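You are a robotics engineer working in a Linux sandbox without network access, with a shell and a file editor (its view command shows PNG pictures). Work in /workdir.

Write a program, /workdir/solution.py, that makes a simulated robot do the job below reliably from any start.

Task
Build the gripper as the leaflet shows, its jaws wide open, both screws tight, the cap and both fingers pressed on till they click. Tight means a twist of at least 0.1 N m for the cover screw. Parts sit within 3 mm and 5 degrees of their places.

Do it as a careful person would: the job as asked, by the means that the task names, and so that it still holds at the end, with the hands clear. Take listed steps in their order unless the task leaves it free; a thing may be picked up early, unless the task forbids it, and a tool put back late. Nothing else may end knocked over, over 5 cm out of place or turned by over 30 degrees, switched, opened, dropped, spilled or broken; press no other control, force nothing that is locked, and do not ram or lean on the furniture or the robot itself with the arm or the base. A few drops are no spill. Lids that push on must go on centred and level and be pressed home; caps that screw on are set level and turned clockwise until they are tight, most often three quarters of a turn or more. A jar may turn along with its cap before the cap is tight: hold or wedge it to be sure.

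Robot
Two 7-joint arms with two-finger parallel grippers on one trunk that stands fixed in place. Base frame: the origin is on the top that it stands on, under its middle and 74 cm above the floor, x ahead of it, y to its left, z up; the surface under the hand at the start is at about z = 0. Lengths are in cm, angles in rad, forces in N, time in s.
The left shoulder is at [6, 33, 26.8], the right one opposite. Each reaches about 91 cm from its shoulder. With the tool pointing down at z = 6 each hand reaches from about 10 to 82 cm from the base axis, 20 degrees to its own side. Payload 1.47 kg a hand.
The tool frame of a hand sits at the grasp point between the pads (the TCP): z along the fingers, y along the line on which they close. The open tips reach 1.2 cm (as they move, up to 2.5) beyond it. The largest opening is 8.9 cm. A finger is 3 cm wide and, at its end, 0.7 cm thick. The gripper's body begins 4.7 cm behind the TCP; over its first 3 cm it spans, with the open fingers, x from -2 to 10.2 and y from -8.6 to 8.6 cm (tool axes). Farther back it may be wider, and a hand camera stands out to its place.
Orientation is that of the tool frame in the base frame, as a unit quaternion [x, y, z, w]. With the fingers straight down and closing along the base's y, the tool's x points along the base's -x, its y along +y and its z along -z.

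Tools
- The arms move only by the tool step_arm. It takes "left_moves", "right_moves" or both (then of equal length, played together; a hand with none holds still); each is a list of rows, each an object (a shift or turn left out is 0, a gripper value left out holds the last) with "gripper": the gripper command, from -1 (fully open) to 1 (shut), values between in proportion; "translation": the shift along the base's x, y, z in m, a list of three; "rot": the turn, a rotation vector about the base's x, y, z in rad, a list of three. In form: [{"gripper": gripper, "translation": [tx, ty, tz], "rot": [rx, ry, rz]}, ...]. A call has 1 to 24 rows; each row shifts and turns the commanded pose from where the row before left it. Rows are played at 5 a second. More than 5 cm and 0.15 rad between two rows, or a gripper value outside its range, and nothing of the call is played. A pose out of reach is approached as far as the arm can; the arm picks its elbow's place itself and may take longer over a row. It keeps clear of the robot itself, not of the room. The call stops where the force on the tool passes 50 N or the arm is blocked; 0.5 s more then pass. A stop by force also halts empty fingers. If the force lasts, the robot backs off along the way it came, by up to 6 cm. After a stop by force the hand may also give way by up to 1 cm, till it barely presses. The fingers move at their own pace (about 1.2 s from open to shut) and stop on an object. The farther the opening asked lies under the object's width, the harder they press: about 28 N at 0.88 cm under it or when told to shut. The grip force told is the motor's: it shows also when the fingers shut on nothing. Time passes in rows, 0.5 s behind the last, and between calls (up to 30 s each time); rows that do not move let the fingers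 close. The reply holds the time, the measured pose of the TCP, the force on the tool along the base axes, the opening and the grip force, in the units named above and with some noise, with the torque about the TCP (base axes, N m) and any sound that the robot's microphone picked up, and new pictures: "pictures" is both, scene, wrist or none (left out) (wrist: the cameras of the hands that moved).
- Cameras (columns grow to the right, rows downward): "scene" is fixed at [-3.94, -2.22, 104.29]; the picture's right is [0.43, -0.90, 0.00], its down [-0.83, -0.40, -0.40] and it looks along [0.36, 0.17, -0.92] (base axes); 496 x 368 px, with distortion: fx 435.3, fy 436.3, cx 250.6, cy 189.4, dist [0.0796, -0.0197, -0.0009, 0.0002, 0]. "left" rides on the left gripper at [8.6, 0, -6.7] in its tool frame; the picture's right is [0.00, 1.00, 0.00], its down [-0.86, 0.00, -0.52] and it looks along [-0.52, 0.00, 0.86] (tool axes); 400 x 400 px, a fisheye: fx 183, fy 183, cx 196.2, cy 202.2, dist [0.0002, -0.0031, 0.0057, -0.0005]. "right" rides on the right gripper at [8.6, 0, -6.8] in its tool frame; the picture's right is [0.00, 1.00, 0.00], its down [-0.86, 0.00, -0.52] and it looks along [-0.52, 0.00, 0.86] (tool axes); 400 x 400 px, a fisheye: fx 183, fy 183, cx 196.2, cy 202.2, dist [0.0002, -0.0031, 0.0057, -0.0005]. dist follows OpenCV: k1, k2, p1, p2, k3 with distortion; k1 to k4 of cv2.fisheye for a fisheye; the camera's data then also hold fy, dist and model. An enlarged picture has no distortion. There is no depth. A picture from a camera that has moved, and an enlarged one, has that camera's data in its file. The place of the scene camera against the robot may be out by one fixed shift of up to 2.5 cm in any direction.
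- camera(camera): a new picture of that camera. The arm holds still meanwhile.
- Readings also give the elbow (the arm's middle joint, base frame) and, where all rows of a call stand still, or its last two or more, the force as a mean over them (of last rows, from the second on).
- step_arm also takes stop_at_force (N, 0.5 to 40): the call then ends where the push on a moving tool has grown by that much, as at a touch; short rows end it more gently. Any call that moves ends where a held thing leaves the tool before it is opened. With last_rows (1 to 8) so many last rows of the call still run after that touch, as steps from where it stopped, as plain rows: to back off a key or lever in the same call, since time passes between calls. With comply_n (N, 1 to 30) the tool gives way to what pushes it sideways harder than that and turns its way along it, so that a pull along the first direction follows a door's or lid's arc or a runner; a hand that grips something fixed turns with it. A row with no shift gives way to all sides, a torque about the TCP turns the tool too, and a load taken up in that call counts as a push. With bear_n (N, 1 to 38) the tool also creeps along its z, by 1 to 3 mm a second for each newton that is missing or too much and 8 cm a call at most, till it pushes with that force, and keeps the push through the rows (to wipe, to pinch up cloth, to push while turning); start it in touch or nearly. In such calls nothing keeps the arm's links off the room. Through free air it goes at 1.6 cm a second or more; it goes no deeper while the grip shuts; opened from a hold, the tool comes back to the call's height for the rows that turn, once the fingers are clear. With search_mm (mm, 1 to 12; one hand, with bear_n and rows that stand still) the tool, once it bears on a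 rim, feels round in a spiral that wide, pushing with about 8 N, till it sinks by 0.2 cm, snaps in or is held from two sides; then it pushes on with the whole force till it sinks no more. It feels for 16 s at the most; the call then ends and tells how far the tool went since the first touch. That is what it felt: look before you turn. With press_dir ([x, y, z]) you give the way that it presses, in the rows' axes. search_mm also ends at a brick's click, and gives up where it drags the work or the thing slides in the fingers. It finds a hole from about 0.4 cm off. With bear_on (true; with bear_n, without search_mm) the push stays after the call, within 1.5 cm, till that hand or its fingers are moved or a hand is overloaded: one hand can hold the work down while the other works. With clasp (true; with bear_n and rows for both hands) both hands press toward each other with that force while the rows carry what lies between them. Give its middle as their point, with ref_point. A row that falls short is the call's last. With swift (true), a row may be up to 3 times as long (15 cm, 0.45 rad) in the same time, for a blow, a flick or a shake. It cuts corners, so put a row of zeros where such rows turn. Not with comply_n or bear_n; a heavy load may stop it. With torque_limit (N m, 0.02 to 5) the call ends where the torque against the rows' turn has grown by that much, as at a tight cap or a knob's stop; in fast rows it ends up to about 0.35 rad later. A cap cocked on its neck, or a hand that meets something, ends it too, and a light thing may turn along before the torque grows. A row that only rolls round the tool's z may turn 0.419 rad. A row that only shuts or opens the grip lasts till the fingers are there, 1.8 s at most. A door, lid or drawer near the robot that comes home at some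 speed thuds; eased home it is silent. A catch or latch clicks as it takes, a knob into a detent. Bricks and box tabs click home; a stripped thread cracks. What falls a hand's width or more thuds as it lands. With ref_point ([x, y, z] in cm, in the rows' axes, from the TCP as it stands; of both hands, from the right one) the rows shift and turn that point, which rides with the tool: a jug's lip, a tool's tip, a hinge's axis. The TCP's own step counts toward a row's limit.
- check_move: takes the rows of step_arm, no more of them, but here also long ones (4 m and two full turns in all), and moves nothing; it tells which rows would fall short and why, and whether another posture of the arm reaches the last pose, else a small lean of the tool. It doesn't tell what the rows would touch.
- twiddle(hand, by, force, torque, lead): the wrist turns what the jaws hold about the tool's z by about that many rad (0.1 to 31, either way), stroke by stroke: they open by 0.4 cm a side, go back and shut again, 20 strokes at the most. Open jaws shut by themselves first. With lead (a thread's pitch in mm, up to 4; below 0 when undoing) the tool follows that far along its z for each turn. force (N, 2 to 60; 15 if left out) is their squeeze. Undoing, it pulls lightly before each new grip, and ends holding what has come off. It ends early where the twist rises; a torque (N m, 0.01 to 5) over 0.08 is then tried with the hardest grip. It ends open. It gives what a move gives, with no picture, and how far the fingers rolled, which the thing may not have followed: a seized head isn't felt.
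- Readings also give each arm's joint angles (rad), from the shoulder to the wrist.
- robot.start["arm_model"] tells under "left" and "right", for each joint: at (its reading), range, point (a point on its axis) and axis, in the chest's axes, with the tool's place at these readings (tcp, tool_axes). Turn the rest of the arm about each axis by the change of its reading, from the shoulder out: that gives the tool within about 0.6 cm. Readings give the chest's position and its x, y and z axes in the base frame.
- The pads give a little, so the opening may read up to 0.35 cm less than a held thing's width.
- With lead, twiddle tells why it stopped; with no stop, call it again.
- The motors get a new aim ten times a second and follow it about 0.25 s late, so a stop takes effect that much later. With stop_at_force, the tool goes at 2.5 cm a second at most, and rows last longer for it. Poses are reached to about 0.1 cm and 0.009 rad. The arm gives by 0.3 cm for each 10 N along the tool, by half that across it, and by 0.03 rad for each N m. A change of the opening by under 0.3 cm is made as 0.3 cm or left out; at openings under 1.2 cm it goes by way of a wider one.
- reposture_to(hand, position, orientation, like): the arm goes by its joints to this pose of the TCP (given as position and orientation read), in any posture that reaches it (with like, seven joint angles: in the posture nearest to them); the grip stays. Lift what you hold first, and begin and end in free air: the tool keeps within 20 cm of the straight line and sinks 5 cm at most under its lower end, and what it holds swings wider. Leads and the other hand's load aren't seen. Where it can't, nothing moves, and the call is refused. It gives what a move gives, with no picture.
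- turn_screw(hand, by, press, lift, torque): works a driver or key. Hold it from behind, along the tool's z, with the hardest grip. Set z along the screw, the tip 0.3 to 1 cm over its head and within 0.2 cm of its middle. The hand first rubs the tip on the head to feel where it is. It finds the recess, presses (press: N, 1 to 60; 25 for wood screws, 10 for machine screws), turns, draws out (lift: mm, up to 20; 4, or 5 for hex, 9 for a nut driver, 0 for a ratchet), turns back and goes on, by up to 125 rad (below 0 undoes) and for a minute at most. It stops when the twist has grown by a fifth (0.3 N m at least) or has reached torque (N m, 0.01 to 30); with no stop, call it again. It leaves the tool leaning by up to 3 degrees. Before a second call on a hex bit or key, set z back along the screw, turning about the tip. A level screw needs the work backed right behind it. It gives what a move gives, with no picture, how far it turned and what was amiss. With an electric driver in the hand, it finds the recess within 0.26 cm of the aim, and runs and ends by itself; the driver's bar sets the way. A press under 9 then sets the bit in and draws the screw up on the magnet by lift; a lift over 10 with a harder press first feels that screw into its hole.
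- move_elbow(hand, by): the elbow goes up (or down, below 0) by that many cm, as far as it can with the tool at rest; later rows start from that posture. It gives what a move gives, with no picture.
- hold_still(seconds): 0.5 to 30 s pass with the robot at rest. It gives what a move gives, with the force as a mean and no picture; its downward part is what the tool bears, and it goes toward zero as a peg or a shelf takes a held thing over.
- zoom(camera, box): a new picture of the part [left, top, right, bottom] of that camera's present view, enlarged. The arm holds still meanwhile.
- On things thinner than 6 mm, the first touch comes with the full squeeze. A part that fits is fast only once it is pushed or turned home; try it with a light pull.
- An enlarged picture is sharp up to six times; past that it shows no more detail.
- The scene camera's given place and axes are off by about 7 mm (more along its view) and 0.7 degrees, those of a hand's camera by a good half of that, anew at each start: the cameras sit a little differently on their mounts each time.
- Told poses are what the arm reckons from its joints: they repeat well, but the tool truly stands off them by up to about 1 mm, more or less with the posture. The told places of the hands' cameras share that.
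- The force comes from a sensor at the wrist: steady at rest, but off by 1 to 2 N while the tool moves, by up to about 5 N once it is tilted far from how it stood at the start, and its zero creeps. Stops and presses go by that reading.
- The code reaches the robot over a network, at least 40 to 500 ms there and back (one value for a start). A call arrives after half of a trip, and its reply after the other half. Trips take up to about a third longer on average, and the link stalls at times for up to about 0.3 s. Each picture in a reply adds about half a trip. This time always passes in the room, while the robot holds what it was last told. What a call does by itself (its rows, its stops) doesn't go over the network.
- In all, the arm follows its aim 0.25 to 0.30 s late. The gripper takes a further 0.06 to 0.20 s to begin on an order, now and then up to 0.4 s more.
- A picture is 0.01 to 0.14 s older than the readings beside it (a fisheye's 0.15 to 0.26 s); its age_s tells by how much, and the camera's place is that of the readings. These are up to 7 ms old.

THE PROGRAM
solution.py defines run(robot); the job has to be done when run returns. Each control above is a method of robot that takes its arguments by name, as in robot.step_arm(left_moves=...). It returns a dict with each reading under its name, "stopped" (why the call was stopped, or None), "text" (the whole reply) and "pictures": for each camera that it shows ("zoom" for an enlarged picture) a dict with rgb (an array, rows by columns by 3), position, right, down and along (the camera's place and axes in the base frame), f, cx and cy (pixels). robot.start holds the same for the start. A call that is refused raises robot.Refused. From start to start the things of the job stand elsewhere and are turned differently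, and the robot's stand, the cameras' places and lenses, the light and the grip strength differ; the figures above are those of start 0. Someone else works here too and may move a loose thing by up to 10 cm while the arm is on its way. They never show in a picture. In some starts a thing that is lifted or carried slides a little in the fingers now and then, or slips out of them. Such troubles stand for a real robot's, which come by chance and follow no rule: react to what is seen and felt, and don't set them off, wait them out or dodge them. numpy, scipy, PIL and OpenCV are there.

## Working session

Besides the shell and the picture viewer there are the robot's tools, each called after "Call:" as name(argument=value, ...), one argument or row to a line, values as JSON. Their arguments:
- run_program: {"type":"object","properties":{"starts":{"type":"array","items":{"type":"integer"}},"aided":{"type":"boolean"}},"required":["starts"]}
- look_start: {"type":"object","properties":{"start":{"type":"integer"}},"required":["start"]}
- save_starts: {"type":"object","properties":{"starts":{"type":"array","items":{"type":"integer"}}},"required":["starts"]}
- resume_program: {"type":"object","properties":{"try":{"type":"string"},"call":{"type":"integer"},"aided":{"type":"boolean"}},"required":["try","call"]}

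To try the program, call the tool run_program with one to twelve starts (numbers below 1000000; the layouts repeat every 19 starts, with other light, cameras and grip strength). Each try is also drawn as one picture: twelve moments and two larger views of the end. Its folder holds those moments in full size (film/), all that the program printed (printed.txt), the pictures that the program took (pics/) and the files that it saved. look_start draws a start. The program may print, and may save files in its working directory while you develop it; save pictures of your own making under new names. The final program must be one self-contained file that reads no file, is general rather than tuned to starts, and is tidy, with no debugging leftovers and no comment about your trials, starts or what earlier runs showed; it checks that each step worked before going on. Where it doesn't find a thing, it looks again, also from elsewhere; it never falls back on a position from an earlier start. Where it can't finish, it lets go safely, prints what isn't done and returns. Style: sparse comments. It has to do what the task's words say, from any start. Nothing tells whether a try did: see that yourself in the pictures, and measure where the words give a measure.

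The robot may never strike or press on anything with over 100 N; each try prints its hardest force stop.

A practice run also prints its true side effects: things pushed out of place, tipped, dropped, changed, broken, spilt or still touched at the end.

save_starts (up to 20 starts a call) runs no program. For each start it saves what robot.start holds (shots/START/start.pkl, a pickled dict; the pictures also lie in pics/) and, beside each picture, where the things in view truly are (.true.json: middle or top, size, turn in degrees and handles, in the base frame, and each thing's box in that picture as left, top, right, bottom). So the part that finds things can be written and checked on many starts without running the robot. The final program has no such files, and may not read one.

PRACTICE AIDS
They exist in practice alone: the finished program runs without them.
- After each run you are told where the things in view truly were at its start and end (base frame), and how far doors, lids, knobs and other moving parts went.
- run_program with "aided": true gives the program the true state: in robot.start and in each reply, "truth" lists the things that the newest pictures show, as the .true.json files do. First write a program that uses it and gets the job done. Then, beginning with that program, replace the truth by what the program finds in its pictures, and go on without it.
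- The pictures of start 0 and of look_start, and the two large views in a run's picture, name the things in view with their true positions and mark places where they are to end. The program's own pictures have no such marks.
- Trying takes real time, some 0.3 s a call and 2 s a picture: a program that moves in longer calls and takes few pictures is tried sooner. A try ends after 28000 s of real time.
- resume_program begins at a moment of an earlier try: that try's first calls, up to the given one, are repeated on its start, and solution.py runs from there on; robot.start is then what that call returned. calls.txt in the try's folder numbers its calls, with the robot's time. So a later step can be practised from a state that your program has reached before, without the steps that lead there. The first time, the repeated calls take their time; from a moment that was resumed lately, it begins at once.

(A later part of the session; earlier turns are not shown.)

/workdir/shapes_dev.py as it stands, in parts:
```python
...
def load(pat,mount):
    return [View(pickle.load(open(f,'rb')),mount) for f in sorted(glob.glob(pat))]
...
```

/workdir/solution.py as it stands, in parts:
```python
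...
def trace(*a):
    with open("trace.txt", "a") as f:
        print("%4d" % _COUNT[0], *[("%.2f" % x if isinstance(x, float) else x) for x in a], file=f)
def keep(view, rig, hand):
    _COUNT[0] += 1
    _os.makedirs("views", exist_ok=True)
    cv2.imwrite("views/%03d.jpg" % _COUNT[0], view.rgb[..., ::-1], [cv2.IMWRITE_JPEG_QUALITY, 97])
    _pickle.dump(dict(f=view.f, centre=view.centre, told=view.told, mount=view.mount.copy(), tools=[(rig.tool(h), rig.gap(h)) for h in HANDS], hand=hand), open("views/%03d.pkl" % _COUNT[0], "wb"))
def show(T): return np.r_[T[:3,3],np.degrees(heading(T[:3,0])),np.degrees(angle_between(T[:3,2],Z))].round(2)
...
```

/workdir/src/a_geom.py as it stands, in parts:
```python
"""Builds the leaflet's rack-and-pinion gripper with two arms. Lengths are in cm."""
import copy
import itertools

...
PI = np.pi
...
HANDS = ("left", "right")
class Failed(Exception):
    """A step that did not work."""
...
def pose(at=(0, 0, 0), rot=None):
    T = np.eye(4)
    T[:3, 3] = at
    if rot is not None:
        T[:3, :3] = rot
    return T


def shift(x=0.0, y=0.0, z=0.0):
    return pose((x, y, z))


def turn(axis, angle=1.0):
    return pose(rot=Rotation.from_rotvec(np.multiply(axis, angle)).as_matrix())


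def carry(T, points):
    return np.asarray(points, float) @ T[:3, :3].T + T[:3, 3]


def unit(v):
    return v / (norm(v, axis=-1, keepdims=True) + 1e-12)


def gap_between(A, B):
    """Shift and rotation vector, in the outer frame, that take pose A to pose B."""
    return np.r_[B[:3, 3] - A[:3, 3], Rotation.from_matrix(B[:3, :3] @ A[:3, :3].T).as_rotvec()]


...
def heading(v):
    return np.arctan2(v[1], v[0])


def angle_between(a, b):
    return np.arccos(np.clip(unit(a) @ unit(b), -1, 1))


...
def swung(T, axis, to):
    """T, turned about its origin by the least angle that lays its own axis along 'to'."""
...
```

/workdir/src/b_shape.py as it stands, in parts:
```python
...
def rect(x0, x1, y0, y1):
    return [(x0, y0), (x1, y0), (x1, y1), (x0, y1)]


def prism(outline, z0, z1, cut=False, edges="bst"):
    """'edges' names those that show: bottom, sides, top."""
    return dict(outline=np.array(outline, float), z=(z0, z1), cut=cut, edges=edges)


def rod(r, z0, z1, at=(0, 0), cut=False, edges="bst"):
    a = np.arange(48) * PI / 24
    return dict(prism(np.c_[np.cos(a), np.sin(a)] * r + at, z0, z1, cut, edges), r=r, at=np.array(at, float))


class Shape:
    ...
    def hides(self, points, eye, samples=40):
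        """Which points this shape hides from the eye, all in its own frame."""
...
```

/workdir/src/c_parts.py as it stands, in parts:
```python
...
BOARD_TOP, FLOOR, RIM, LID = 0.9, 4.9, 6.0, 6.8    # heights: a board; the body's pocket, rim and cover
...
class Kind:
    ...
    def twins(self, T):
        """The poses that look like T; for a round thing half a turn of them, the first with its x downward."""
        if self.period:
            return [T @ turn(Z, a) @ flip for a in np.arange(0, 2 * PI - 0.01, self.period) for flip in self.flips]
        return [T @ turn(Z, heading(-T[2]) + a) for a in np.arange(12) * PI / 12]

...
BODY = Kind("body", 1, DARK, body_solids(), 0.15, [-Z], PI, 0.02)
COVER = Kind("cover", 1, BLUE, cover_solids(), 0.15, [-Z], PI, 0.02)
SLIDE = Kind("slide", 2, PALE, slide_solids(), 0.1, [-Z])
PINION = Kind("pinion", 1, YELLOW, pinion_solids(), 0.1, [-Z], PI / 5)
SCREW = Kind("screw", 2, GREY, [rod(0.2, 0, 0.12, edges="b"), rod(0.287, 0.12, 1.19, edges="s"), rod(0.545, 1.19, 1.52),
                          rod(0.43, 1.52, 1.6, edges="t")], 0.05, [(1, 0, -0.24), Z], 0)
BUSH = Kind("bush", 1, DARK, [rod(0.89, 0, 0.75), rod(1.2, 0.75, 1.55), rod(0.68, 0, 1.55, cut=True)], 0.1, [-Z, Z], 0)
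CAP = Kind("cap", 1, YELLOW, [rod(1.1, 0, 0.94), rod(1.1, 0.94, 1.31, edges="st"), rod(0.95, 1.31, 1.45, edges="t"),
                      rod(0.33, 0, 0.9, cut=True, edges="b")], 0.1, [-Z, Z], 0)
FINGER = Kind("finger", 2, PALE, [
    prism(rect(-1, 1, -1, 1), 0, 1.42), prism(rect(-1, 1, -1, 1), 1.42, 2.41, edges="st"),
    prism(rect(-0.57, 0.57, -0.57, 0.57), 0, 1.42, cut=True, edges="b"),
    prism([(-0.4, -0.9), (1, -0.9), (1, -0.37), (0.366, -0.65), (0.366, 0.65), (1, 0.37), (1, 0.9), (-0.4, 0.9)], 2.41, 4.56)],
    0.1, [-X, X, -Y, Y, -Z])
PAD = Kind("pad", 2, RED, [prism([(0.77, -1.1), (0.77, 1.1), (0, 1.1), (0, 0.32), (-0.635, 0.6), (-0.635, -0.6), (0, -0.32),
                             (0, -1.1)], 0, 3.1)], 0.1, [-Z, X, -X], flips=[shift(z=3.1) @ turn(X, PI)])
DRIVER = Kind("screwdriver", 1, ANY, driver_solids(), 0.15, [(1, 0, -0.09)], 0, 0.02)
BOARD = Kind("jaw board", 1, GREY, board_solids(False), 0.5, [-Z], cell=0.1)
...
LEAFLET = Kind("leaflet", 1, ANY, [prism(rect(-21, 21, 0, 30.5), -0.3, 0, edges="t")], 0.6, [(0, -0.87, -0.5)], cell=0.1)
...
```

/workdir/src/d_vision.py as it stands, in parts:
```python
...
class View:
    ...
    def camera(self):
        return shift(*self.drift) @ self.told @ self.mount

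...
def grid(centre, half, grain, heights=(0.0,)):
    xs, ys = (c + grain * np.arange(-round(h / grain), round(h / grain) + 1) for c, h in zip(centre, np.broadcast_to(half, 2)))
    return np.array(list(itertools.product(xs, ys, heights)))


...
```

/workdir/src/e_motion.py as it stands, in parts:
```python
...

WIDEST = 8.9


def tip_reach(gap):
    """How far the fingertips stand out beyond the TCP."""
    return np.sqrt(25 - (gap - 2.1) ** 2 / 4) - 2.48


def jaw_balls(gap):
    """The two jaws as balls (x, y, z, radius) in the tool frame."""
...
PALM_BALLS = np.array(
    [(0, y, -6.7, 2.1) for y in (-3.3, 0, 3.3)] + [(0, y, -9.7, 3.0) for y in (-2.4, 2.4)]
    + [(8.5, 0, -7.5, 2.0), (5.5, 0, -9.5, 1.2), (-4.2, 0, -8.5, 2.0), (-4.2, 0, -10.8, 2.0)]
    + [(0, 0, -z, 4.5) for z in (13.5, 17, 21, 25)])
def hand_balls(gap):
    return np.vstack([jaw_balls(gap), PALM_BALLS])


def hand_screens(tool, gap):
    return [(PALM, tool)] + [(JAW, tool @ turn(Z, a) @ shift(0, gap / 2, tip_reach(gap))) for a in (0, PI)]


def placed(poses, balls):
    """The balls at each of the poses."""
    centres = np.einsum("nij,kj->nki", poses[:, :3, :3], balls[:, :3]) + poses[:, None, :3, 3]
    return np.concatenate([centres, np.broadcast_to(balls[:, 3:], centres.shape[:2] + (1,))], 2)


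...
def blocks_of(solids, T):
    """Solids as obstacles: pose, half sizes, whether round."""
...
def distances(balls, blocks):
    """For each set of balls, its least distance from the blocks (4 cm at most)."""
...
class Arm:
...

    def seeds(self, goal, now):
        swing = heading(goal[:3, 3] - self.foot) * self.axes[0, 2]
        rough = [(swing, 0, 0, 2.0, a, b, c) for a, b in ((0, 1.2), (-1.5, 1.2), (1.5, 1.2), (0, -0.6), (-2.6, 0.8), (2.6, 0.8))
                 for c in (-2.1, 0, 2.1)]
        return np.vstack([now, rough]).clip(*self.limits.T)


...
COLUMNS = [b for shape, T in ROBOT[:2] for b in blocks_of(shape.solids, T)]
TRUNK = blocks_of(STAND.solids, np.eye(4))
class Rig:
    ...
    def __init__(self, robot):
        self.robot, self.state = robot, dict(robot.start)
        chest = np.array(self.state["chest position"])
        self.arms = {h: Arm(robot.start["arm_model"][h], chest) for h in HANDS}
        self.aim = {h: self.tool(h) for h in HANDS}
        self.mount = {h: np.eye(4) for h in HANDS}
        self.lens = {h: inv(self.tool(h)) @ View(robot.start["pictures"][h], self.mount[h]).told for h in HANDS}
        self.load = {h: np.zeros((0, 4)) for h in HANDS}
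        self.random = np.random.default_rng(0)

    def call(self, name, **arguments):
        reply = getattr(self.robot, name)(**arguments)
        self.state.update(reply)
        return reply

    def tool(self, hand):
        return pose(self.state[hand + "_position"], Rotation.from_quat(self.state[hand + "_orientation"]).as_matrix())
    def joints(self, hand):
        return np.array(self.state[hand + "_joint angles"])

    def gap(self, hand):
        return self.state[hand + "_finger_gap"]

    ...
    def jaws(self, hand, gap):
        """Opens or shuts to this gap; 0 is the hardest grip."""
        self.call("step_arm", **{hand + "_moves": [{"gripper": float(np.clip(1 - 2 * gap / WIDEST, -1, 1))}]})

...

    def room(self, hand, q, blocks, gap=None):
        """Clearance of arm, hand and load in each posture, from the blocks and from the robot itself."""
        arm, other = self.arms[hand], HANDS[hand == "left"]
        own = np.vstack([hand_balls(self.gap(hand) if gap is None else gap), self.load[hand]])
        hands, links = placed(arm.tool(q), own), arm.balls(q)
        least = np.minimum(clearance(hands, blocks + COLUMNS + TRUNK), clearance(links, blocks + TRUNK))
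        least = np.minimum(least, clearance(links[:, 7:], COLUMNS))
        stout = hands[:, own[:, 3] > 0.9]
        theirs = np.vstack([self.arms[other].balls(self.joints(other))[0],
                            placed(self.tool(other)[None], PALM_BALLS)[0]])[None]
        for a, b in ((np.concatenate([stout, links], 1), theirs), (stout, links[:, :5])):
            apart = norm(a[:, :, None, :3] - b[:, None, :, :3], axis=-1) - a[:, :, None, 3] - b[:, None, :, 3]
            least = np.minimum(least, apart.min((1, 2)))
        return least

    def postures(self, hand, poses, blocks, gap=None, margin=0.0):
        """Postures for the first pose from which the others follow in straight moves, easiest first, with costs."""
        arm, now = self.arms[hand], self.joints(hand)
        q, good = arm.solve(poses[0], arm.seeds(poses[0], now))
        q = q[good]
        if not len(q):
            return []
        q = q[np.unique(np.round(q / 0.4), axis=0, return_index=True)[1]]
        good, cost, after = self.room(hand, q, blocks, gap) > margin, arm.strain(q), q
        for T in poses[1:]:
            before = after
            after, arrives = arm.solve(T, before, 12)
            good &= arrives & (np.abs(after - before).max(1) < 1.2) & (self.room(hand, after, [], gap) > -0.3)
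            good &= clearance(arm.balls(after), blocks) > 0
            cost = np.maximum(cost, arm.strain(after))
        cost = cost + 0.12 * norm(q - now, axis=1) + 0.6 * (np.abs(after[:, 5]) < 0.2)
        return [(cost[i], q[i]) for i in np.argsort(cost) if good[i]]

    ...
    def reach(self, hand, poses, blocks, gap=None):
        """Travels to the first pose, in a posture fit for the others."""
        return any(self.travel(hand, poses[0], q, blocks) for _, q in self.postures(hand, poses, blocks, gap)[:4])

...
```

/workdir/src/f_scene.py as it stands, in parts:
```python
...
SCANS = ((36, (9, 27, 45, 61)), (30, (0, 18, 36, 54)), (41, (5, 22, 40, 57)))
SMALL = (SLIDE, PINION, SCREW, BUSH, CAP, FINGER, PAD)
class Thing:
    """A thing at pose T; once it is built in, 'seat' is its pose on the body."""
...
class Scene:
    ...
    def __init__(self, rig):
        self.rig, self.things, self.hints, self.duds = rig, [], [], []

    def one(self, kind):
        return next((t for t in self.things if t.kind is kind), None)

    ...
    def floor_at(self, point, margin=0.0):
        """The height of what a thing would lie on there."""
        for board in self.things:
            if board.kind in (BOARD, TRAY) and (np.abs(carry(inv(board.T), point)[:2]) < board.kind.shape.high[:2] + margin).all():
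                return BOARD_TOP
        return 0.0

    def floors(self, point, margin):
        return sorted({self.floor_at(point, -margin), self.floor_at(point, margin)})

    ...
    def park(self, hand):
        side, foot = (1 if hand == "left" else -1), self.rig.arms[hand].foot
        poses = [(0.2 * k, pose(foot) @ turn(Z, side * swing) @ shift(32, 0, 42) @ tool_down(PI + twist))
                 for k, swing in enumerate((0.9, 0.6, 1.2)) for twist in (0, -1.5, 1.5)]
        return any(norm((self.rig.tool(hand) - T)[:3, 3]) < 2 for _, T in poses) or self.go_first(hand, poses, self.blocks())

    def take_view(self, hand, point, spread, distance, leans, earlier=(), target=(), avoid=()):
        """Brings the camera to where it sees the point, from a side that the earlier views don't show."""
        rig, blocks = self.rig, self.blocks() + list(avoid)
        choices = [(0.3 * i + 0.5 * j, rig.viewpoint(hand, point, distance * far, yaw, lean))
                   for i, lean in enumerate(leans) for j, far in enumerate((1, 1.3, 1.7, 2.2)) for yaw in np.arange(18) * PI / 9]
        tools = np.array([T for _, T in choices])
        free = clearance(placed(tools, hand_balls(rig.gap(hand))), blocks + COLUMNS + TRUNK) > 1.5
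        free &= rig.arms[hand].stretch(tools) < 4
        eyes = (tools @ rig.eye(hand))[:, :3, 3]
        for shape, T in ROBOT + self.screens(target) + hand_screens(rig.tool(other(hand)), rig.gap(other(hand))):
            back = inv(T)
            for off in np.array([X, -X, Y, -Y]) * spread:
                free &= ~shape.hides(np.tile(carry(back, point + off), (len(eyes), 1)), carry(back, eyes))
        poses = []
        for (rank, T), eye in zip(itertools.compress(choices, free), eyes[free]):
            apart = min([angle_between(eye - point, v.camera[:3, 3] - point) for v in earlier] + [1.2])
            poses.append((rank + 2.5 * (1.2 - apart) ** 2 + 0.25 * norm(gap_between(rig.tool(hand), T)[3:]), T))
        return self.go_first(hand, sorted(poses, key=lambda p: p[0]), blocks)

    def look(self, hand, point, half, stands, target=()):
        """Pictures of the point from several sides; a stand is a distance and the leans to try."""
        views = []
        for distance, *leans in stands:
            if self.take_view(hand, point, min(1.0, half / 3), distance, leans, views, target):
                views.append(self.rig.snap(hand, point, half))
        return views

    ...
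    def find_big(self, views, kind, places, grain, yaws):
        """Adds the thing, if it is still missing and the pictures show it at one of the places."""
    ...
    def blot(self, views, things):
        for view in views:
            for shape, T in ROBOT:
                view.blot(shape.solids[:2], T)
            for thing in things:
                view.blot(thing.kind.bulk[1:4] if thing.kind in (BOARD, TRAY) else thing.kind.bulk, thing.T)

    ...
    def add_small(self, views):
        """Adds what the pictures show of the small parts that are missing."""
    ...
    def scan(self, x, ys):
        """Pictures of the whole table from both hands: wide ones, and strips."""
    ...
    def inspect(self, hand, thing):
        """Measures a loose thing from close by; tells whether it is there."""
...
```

```bash
cd /workdir && python3 - <<'E'
p='src/c_parts.py'; s=open(p).read()
s=s.replace('''for a round thing half a turn of them, the first with its x downward."""''','''a round thing's first has its x downward."""''')
s=s.replace("for a in np.arange(12) * PI / 12]","for a in np.arange(24) * PI / 12]")
s=s.replace('''rod(0.68, 0, 1.55, cut=True)], 0.1, [-Z, Z], 0)''','''rod(0.68, 0, 1.55, cut=True)], 0.1, [-Z, Z, X], 0)''')
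s=s.replace('''edges="b")], 0.1, [-Z, Z], 0)''','''edges="b")], 0.1, [-Z, Z, X], 0)''')
open(p,'w').write(s)

p='src/e_motion.py'; s=open(p).read()
s=s.replace('''def placed(poses, balls):''','''def hand_blocks(tool, gap):
    found = blocks_of([prism(rect(-6.3, 10.6, -2.5, 2.5), -13, -5.3), rod(4.6, -30, -11)], tool)
    return found + [b for shape, T in hand_screens(tool, gap) for b in blocks_of(shape.solids, T)]


def placed(poses, balls):''')
s=s.replace('''    centres = np.einsum("nij,kj->nki", poses[:, :3, :3], balls[:, :3]) + poses[:, None, :3, 3]''','''    centres = balls[:, :3] @ poses[:, :3, :3].transpose(0, 2, 1) + poses[:, None, :3, 3]''')
s=s.replace('''    def seeds(self, goal, now):''','''    def stretch(self, tools):
        """Roughly how far the wrist would be outside its easy reach."""
        out = norm(tools[..., :3, 3] - 24.7 * tools[..., :3, 2] - self.points[0], axis=-1)
        return np.maximum(0, np.maximum(out - 66, 25 - out))

    def seeds(self, goal, now):''')
s=s.replace('''    def room(self, hand, q, blocks, gap=None):
        """Clearance of arm, hand and load in each posture, from the blocks and from the robot itself."""
        arm, other = self.arms[hand], HANDS[hand == "left"]''','''    def room(self, hand, q, blocks, gap=None, alone=False):
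        """Clearance of arm, hand and load in each posture, from the blocks and from the robot itself."""
        arm, second = self.arms[hand], other(hand)''')
s=s.replace('''        theirs = np.vstack([self.arms[other].balls(self.joints(other))[0],
                            placed(self.tool(other)[None], PALM_BALLS)[0]])[None]
        for a, b in ((np.concatenate([stout, links], 1), theirs), (stout, links[:, :5])):''','''        theirs = np.vstack([self.arms[second].balls(self.joints(second))[0],
                            placed(self.tool(second)[None], np.vstack([PALM_BALLS, self.load[second]]))[0]])[None]
        for a, b in [(stout, links[:, :5])] + ([] if alone else [(np.concatenate([stout, links], 1), theirs)]):''')
s=s.replace("def postures(self, hand, poses, blocks, gap=None, margin=0.0):","def postures(self, hand, poses, blocks, gap=None, margin=0.0, alone=False):")
s=s.replace("self.room(hand, q, blocks, gap) > margin","self.room(hand, q, blocks, gap, alone) > margin")
s=s.replace("(self.room(hand, after, [], gap) > -0.3)","(self.room(hand, after, [], gap, alone) > -0.5)")
s=s.replace('''        self.load = {h: np.zeros((0, 4)) for h in HANDS}
''','''        self.load = {h: NO_LOAD for h in HANDS}
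''')
s=s.replace('''WIDEST = 8.9
''','''WIDEST = 8.9
NO_LOAD = np.zeros((0, 4))
''')
s=s.replace('''        self.state.update(reply)
        return reply
''','''        self.state.update(reply)
        called(name, arguments, reply)
        return reply
''')
open(p,'w').write(s)

p='src/f_scene.py'; s=open(p).read()
s=s.replace('''        eyes = (tools @ rig.eye(hand))[:, :3, 3]
''','''        eyes = (tools @ rig.eye(hand))[:, :3, 3]
        hidden = np.zeros((4, len(eyes)), bool)
''')
s=s.replace('''            for off in np.array([X, -X, Y, -Y]) * spread:
                free &= ~shape.hides(np.tile(carry(back, point + off), (len(eyes), 1)), carry(back, eyes))
        poses = []
        for (rank, T), eye in zip(itertools.compress(choices, free), eyes[free]):
            apart = min([angle_between(eye - point, v.camera[:3, 3] - point) for v in earlier] + [1.2])
            poses.append((rank + 2.5 * (1.2 - apart) ** 2 + 0.25 * norm(gap_between(rig.tool(hand), T)[3:]), T))''','''            for row, off in zip(hidden, np.array([X, -X, Y, -Y]) * spread):
                row |= shape.hides(np.tile(carry(back, point + off), (len(eyes), 1)), carry(back, eyes))
        poses = []
        for i in np.flatnonzero(free & (hidden.sum(0) < 3)):
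            (rank, T), sight = choices[i], eyes[i] - point
            apart = min([angle_between(sight, v.camera[:3, 3] - point) for v in earlier] + [1.2])
            poses.append((rank + hidden[:, i].sum() + 2.5 * (1.2 - apart) ** 2 + 0.25 * norm(gap_between(rig.tool(hand), T)[3:]), T))''')
s+='''
    def nearer_hand(self, point):
        return min(HANDS, key=lambda h: abs(norm((point - self.rig.arms[h].foot)[:2]) - 42))

    def look_around(self, point):
        """Pictures of what lies within some 14 cm of the point."""
        hand = self.nearer_hand(point)
        self.park(other(hand))
        return self.look(hand, point * (1, 1, 0) + Z, 15, [(34, 0.1, 0.3, 0.5), (34, 0.5, 0.3)], self.things)

    def add_missing(self, views, kind, point, half):
        if kind in SMALL:
            return self.add_small(views)
        self.blot(views, self.things)
        self.find_big(views, kind, grid(point, half, 0.5, (0, BOARD_TOP)), 0.5, np.arange(0, kind.period or 2 * PI, 0.07))

    def lose(self, thing):
        self.things.remove(thing)
        self.lost.append((thing.kind, thing.middle))

    def leads(self, kind):
        """Loose things of this kind to look at: those known, then what a wider and wider search brings."""
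        def known():
            return sorted((t for t in self.things if t.kind is kind and t.seat is None), key=lambda t: -t.sure)

        yield from known()
        for entry in [entry for entry in self.lost if entry[0] is kind][::-1]:
            self.lost = [e for e in self.lost if e is not entry]
            self.add_missing(self.look_around(entry[1]), kind, entry[1], 16)
            yield from known()
        for x, ys in (None, None), *SCANS:
            if x:
                self.add_missing(self.scan(x, ys)[1], kind, (35, 0), (30, 65))
                yield from known()
            for point in self.hints[:4] if kind in SMALL else ():
                self.things.append(Thing(kind, shift(*point[:2], self.floor_at(point)) @ kind.lying(kind.downs[0]), 0))
                yield self.things[-1]

    def seek(self, kind):
        """A loose thing of this kind, measured from close by."""
        for thing in self.leads(kind):
            if thing.seen_by or self.inspect(self.nearer_hand(thing.middle), thing):
                return thing
            self.duds.append(thing.middle)
            if thing.sure:
                self.lose(thing)
            else:
                self.things.remove(thing)
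        raise Failed(f"no {kind.name} found")

    def free_spot(self, radius):
        """A flat place, clear of all things, that both hands reach."""
        body = self.one(BODY).T[:3, 3]
        spots = np.array([p + self.floor_at(p) * Z for p in grid((32, body[1] / 2), (14, 30), 2) if len(self.floors(p, radius + 2)) == 1])
        blocks = self.blocks([self.one(BOARD)]) + COLUMNS + TRUNK
        room = sum(distances(np.c_[spots + h * Z, np.full(len(spots), r)][:, None], blocks) for r, h in ((radius + 1, 0), (radius + 5, 3)))
        strain = sum(np.maximum(0, np.abs(norm(spots - self.rig.arms[h].foot, axis=1) - 44) - 14) for h in HANDS)
        return spots[(room - 0.25 * strain).argmax()]
'''
s=s.replace("self.rig, self.things, self.hints, self.duds = rig, [], [], []","self.rig, self.things, self.hints, self.duds, self.lost = rig, [], [], [], []")
open(p,'w').write(s)
E
cat > src/g_grasp.py <<'E'

# ---------------------------------------------------------------- choosing grasps

# Where each kind can be pinched: the middle, the line on which the jaws close, the width, how poor a hold it is.
PINCHES = {
    SLIDE: [((0, 0, 2.6), X, 1.0, 0), ((0, 0, 2.6), Y, 1.0, 0), ((0, 0, 0.5), Y, 4.7, 3), ((0, 1.6, 0.5), X, 1.6, 3),
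            ((4.2, -1.8, 0.49), Z, 0.98, 3)],
    PINION: [((0, 0, 2.1), Y, 1.2, 0), ((0, 0, 0.5), X, 2.84, 3)],
    COVER: [((0, 0, 0.45), Y, 5.8, 0), ((4, 0, 0.45), Y, 5.8, 1), ((-4, 0, 0.45), Y, 5.8, 1)],
    SCREW: [((0, 0, 1.36), Y, 1.09, 0), ((0, 0, 0.35), Y, 0.574, 1)],
    BUSH: [((0, 0, 1.22), Y, 2.4, 0), ((0, 0, 0.2), Y, 1.78, 1)],
    CAP: [((0, 0, 0.9), Y, 2.2, 0), ((0, 0, 0.2), Y, 2.2, 1)],
    FINGER: [((0, 0, 1.6), Y, 2.0, 0), ((0.5, 0, 1.6), Y, 2.0, 0.3), ((0, 0, 1.6), X, 2.0, 0.2), ((0.3, 0, 3.6), Y, 1.8, 0.5)],
    PAD: [((0.385, 0, 2.3), Y, 2.2, 0), ((0.385, 0, 1.55), Y, 2.2, 0.2), ((0.07, 0, 2.6), X, 1.405, 0.5)],
    DRIVER: [((0, 0, 11.3), Y, 2.64, 0), ((0, 0, 17.6), Y, 3.2, 1)],
}


def opening(width):
    return max(2.0, width + 1.1)


def way_out(tool):
    """The steepest way up that slips a thing out from between the open jaws."""
    return unit(Z - tool[:3, 1] * tool[2, 1])


def backed(tool, way, by):
    return shift(*way * by) @ tool


class Grasps:
    """All ways to pinch a kind of thing, as tool poses in its frame. Those of one 'stance' differ by a shift alone."""

    def __init__(self, kind):
        rows, pitches = [], np.arange(24 if kind.period else 13) * PI / 12
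        for stance, ((middle, axis, width, poor), pitch, flip) in enumerate(itertools.product(PINCHES[kind], pitches, (0, PI))):
            T = pose(middle) @ swung(np.eye(4), Y, axis) @ turn(Y, pitch) @ turn(Z, flip)
            rows += [(T @ shift(off, 0, depth - tip_reach(width)), width, stance, poor + 0.4 * off ** 2 + max(0, 1.15 - depth) ** 2)
                     for off in (-1.1, -0.6, 0, 0.6, 1.1) for depth in (0.3, 0.5, 0.75, 1.1)]
        self.kind, (self.poses, self.widths, self.stances, self.costs) = kind, map(np.array, zip(*rows))
        for width in np.unique(self.widths):
            some = np.flatnonzero(self.widths == width)
            room = distances(placed(self.poses[some], hand_balls(width + 0.3)), blocks_of(kind.bulk, np.eye(4)))
            self.costs[some[room < 0.09]] = np.inf

    def costs_at(self, poses, blocks, among, aloft=False):
        """How awkward each grasp is with the thing at each of the poses; infinite where the hand has no room."""
        costs = np.full((len(poses), len(self.poses)), np.inf)
        for width in np.unique(self.widths):
            balls = np.vstack([hand_balls(opening(width)), jaw_balls(width)[::-1][:0]])
            balls = np.vstack([balls, jaw_balls(width)]) if width > 4 else balls
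            balls[balls[:, 3] > 0.9, 3] += 0.5
            for row, T in zip(costs, poses):
                some = np.flatnonzero(among & (self.widths == width))
                tools = T @ self.poses[some]
                if not aloft:
                    above = (tools[:, 2, :3] @ balls[:, :3].T - balls[:, 3]).min(1) + tools[:, 2, 3]
                    good = (above > 0.1) & (tools[:, 2, 2] < 0.1) & (np.abs(tools[:, 2, 1]) < 0.7)
                    some, tools = some[good], tools[good]
                if len(some):
                    room = (distances if aloft else clearance)(placed(tools, balls), blocks)
                    tilt = 0 if aloft else np.arccos(np.clip(-tools[:, 2, 2], -1, 1))
                    row[some] = np.where(room > 0.1, 0.7 * tilt ** 2 + 2.5 * np.maximum(0, 0.45 - room), np.inf)
        return costs


Plan = collections.namedtuple("Plan", "cost hand grasp width poses")


class Planner:
    def __init__(self, rig, scene):
        self.rig, self.scene, self.cache = rig, scene, {}

    def grasps(self, kind):
        if kind not in self.cache:
            self.cache[kind] = Grasps(kind)
        return self.cache[kind]

    def end(self, thing, poses, among=True):
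        """The poses of a thing at one end of its way, with the costs of all grasps there."""
        grasps = self.grasps(thing.kind)
        blocks = self.scene.blocks([thing]) + COLUMNS + TRUNK
        return np.array(poses), grasps.costs_at(poses, blocks, np.isfinite(grasps.costs) & among)

    def easiest(self, hand, thing, ends, extra=0.0):
        """The best plan for this hand to hold the thing alike at all the ends, or None."""
        grasps, arm, blocks = self.grasps(thing.kind), self.rig.arms[hand], self.scene.blocks([thing])
        stretches = [arm.stretch(poses[:, None] @ grasps.poses) for poses, _ in ends]
        costs = [np.where(s < 6, c + 0.3 * s, np.inf) for (_, c), s in zip(ends, stretches)]
        known = [np.full((len(c), grasps.stances.max() + 1), np.nan) for c in costs]
        for _ in range(60):
            totals = [c + np.nan_to_num(k, nan=0.5, posinf=np.inf)[:, grasps.stances] for c, k in zip(costs, known)]
            total = grasps.costs + extra + sum(t.min(0) for t in totals)
            g = total.argmin()
            if np.isinf(total[g]):
                break
            chosen, stance = [t[:, g].argmin() for t in totals], grasps.stances[g]
            unknown = [(k[i], poses[i] @ grasps.poses[g]) for k, i, (poses, _) in zip(known, chosen, ends) if np.isnan(k[i, stance])]
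            if not unknown:
                return Plan(total[g], hand, grasps.poses[g], grasps.widths[g], [poses[i] for i, (poses, _) in zip(chosen, ends)])
            row, tool = unknown[0]
            found = self.rig.postures(hand, [backed(tool, way_out(tool), 6), tool], blocks, opening(grasps.widths[g]), alone=True)
            row[stance] = 0.6 * found[0][0] if found else np.inf
        return None

    def direct(self, thing, start, goals):
        """The best plan to take the thing and bring it to one of the goals in the same grasp, or None."""
        ends, best = [start, self.end(thing, goals, np.isfinite(start[1]).any(0))], None
        for hand in sorted(HANDS, key=lambda h: h != thing.seen_by):
            plan = self.easiest(hand, thing, ends, 0.8 * (hand != thing.seen_by))
            best = plan if plan and (best is None or plan.cost < best.cost) else best
        return best

    def staging(self, thing, start, goal):
        """A plan to lay the thing down in the open, in a way that is nearer to being fit for the goal."""
        kind, grasps, spot = thing.kind, self.grasps(thing.kind), self.scene.free_spot(thing.kind.shape.radius)
        usable = [np.isfinite(grasps.costs_at(kind.twins(kind.lying(down)), [], np.isfinite(grasps.costs))).any(0) for down in kind.downs]
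        wanted, order = np.isfinite(goal[1]).any(0), []
        for _ in kind.downs:
            order += [i for i, some in enumerate(usable) if i not in order and (some & wanted).any()]
            wanted = np.any([wanted] + [usable[i] for i in order], axis=0)
        for i, rise in itertools.product(order or [0], (0.08, 1.0, 2.2)):
            lying = kind.twins(kind.lying(kind.downs[i]))[::1 if kind.period else 12]
            plan = self.direct(thing, start, [shift(*spot + rise * Z) @ turn(Z, a * PI / 4) @ T for a in range(8) for T in lying])
            if plan:
                return plan
        return None

    def handover(self, thing, giver, giver_costs, goal):
        """The giver's and the taker's plans and the poses in which the thing changes hands, best first."""
        kind, grasps, taker = thing.kind, self.grasps(thing.kind), other(giver)
        rolls, wanted = kind.twins(np.eye(4))[::1 if kind.period else 6], np.isfinite(goal[1]).any(0)
        pairs = []
        for g in np.argsort(giver_costs)[:120]:
            if np.isfinite(giver_costs[g]):
                blocks = hand_blocks(grasps.poses[g], grasps.widths[g]) + hand_blocks(grasps.poses[g], opening(grasps.widths[g]))
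                room = grasps.costs_at(rolls, blocks, wanted, aloft=True)
                pairs.append((giver_costs[g] + (2 * room.min(0) + grasps.costs + goal[1].min(0)).min(), g, room))
        for cost, g, room in sorted(pairs, key=lambda p: p[0])[:12]:
            plan = self.easiest(taker, thing, [goal], 2 * room.min(0)) if np.isfinite(cost) else None
            if plan:
                index = np.abs(grasps.poses - plan.grasp).sum((1, 2)).argmin()
                yield g, plan, rolls[room[:, index].argmin()]

    def meeting(self, giver, held, taken, gap):
        """A pose in the air for a thing, at which both grasps can be had, or None."""
        rig, blocks, taker = self.rig, self.scene.blocks(), other(giver)
        middle = np.array([min(38, self.scene.one(LEAFLET).T[0, 3] - 14), 0, 29])
        poses = np.array([pose(middle + rig.random.normal(0, 2, 3), R) @ pose(-(held + taken)[:3, 3] / 2)
                          for R in Rotation.random(600, 1).as_matrix()])
        ease = 0
        for hand, grasp in ((giver, held), (taker, taken)):
            tools = poses @ grasp
            ease = ease + tools[:, :3, 2] @ unit(unit(middle - rig.arms[hand].points[0]) - 0.7 * Z) - rig.arms[hand].stretch(tools)
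        found = []
        for T in poses[np.argsort(-ease)[:30]]:
            first = rig.postures(giver, [T @ held, T @ held @ shift(z=-7)], blocks, margin=2, alone=True)
            second = first and rig.postures(taker, [T @ taken @ shift(z=-7), T @ taken], blocks, gap, 2, alone=True)
            if second:
                a, b = rig.arms[giver].balls(first[0][1])[0], rig.arms[taker].balls(second[0][1])[0]
                if (norm(a[:, None, :3] - b[:, :3], axis=-1) - a[:, None, 3] - b[:, 3]).min() > 10:
                    found.append((first[0][0] + second[0][0], T))
            if len(found) > 4:
                break
        return min(found, key=lambda f: f[0])[1] if found else None
E
python3 - <<'E'
p='/workdir/src/g_grasp.py'; s=open(p).read()
s=s.replace('''            balls = np.vstack([hand_balls(opening(width)), jaw_balls(width)[::-1][:0]])
            balls = np.vstack([balls, jaw_balls(width)]) if width > 4 else balls
''','''            balls = np.vstack([hand_balls(opening(width))] + [jaw_balls(width)] * int(width > 2.5))
''')
open(p,'w').write(s)
p='/workdir/src/a_geom.py'; s=open(p).read()
s=s.replace("import copy\n","import collections\nimport copy\n")
open(p,'w').write(s)
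E
cat > src/y_debug.py <<'E'


# DEBUG-BEGIN
import os as _os, pickle as _pickle, time as _time
_COUNT = [0, 0, 0.0]
np.set_printoptions(precision=2, suppress=True, linewidth=200)
def trace(*a):
    with open("trace.txt", "a") as f:
        print("c%d v%d t%.0f cpu%.0f" % (_COUNT[1], _COUNT[0], _COUNT[2], _time.process_time()), *[("%.2f" % x if isinstance(x, float) else x) for x in a], file=f)
def called(name, arguments, reply):
    _COUNT[1] += 1; _COUNT[2] = reply.get("time", _COUNT[2])
    with open("replies.txt", "a") as f:
        print("== c%d" % _COUNT[1], name, {k: (v if "moves" not in k else "%d x %s" % (len(v), v[0])) for k, v in arguments.items()}, file=f)
        print(reply["text"] if name != "zoom" else "", file=f)
    extra = {k: v for k, v in reply.items() if not k.startswith(("left_", "right_", "chest", "text", "time", "pictures")) and v is not None}
    if extra: trace("  reply", name, extra)
def keep(view, rig, hand):
    _COUNT[0] += 1
    view.number = _COUNT[0]
    _os.makedirs("views", exist_ok=True)
    cv2.imwrite("views/%03d.jpg" % _COUNT[0], view.rgb[..., ::-1], [cv2.IMWRITE_JPEG_QUALITY, 97])
    _pickle.dump(dict(f=view.f, centre=view.centre, told=view.told, mount=view.mount.copy(), tools=[(rig.tool(h), rig.gap(h)) for h in HANDS], hand=hand), open("views/%03d.pkl" % _COUNT[0], "wb"))
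def show(T): return np.r_[T[:3,3],np.degrees(heading(T[:3,0])),np.degrees(angle_between(T[:3,2],Z))].round(2)
def show6(d): return (d * (1, 1, 1, 57.3, 57.3, 57.3)).round(2)
def _kinds(): return {k.name: k for k in globals().values() if isinstance(k, Kind)}
def sketch(views, models, name):
    names = {id(k.shape): n for n, k in _kinds().items()}
    with open("fits.pkl", "ab") as f:
        _pickle.dump(dict(name=name, views=[(v.number, v.drift) for v in views], models=[[(names[id(s)], T) for s, T in m.placed()] for m in models]), f)
def checkpoint(job, name):
    trace("checkpoint", name)
    sc, rig = job.scene, job.rig
    start = dict(rig.robot.start)
    _pickle.dump(dict(count=list(_COUNT), start=start, mount=rig.mount, aim=rig.aim, hints=sc.hints, duds=sc.duds, state={k: v for k, v in rig.state.items() if k != "pictures"},
                      things=[(t.kind.name, {k: v for k, v in vars(t).items() if k not in ("kind", "host")}) for t in sc.things],
                      extra={k: v for k, v in vars(job).items() if k in ("tight", "rest_pose")}), open("check_%s.pkl" % name.replace(" ", "_"), "wb"))
class _Resumed:
    def __init__(self, robot, start): self._robot, self.start = robot, start
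    def __getattr__(self, name): return getattr(self._robot, name)
def restore(robot, path):
    d = _pickle.load(open(path, "rb"))
    job = Job(_Resumed(robot, d["start"]))
    rig, sc = job.rig, job.scene
    rig.state.update(d["state"])
    _COUNT[:] = d["count"]
    for h in HANDS: rig.mount[h][:] = d["mount"][h]
    rig.aim, sc.hints, sc.duds = d["aim"], d["hints"], d["duds"]
    for n, v in d["things"]:
        t = Thing(_kinds()[n], None); vars(t).update(v); sc.things.append(t)
    vars(job).update(d["extra"])
    return job
# DEBUG-END
E
```

```text
(no output)
```

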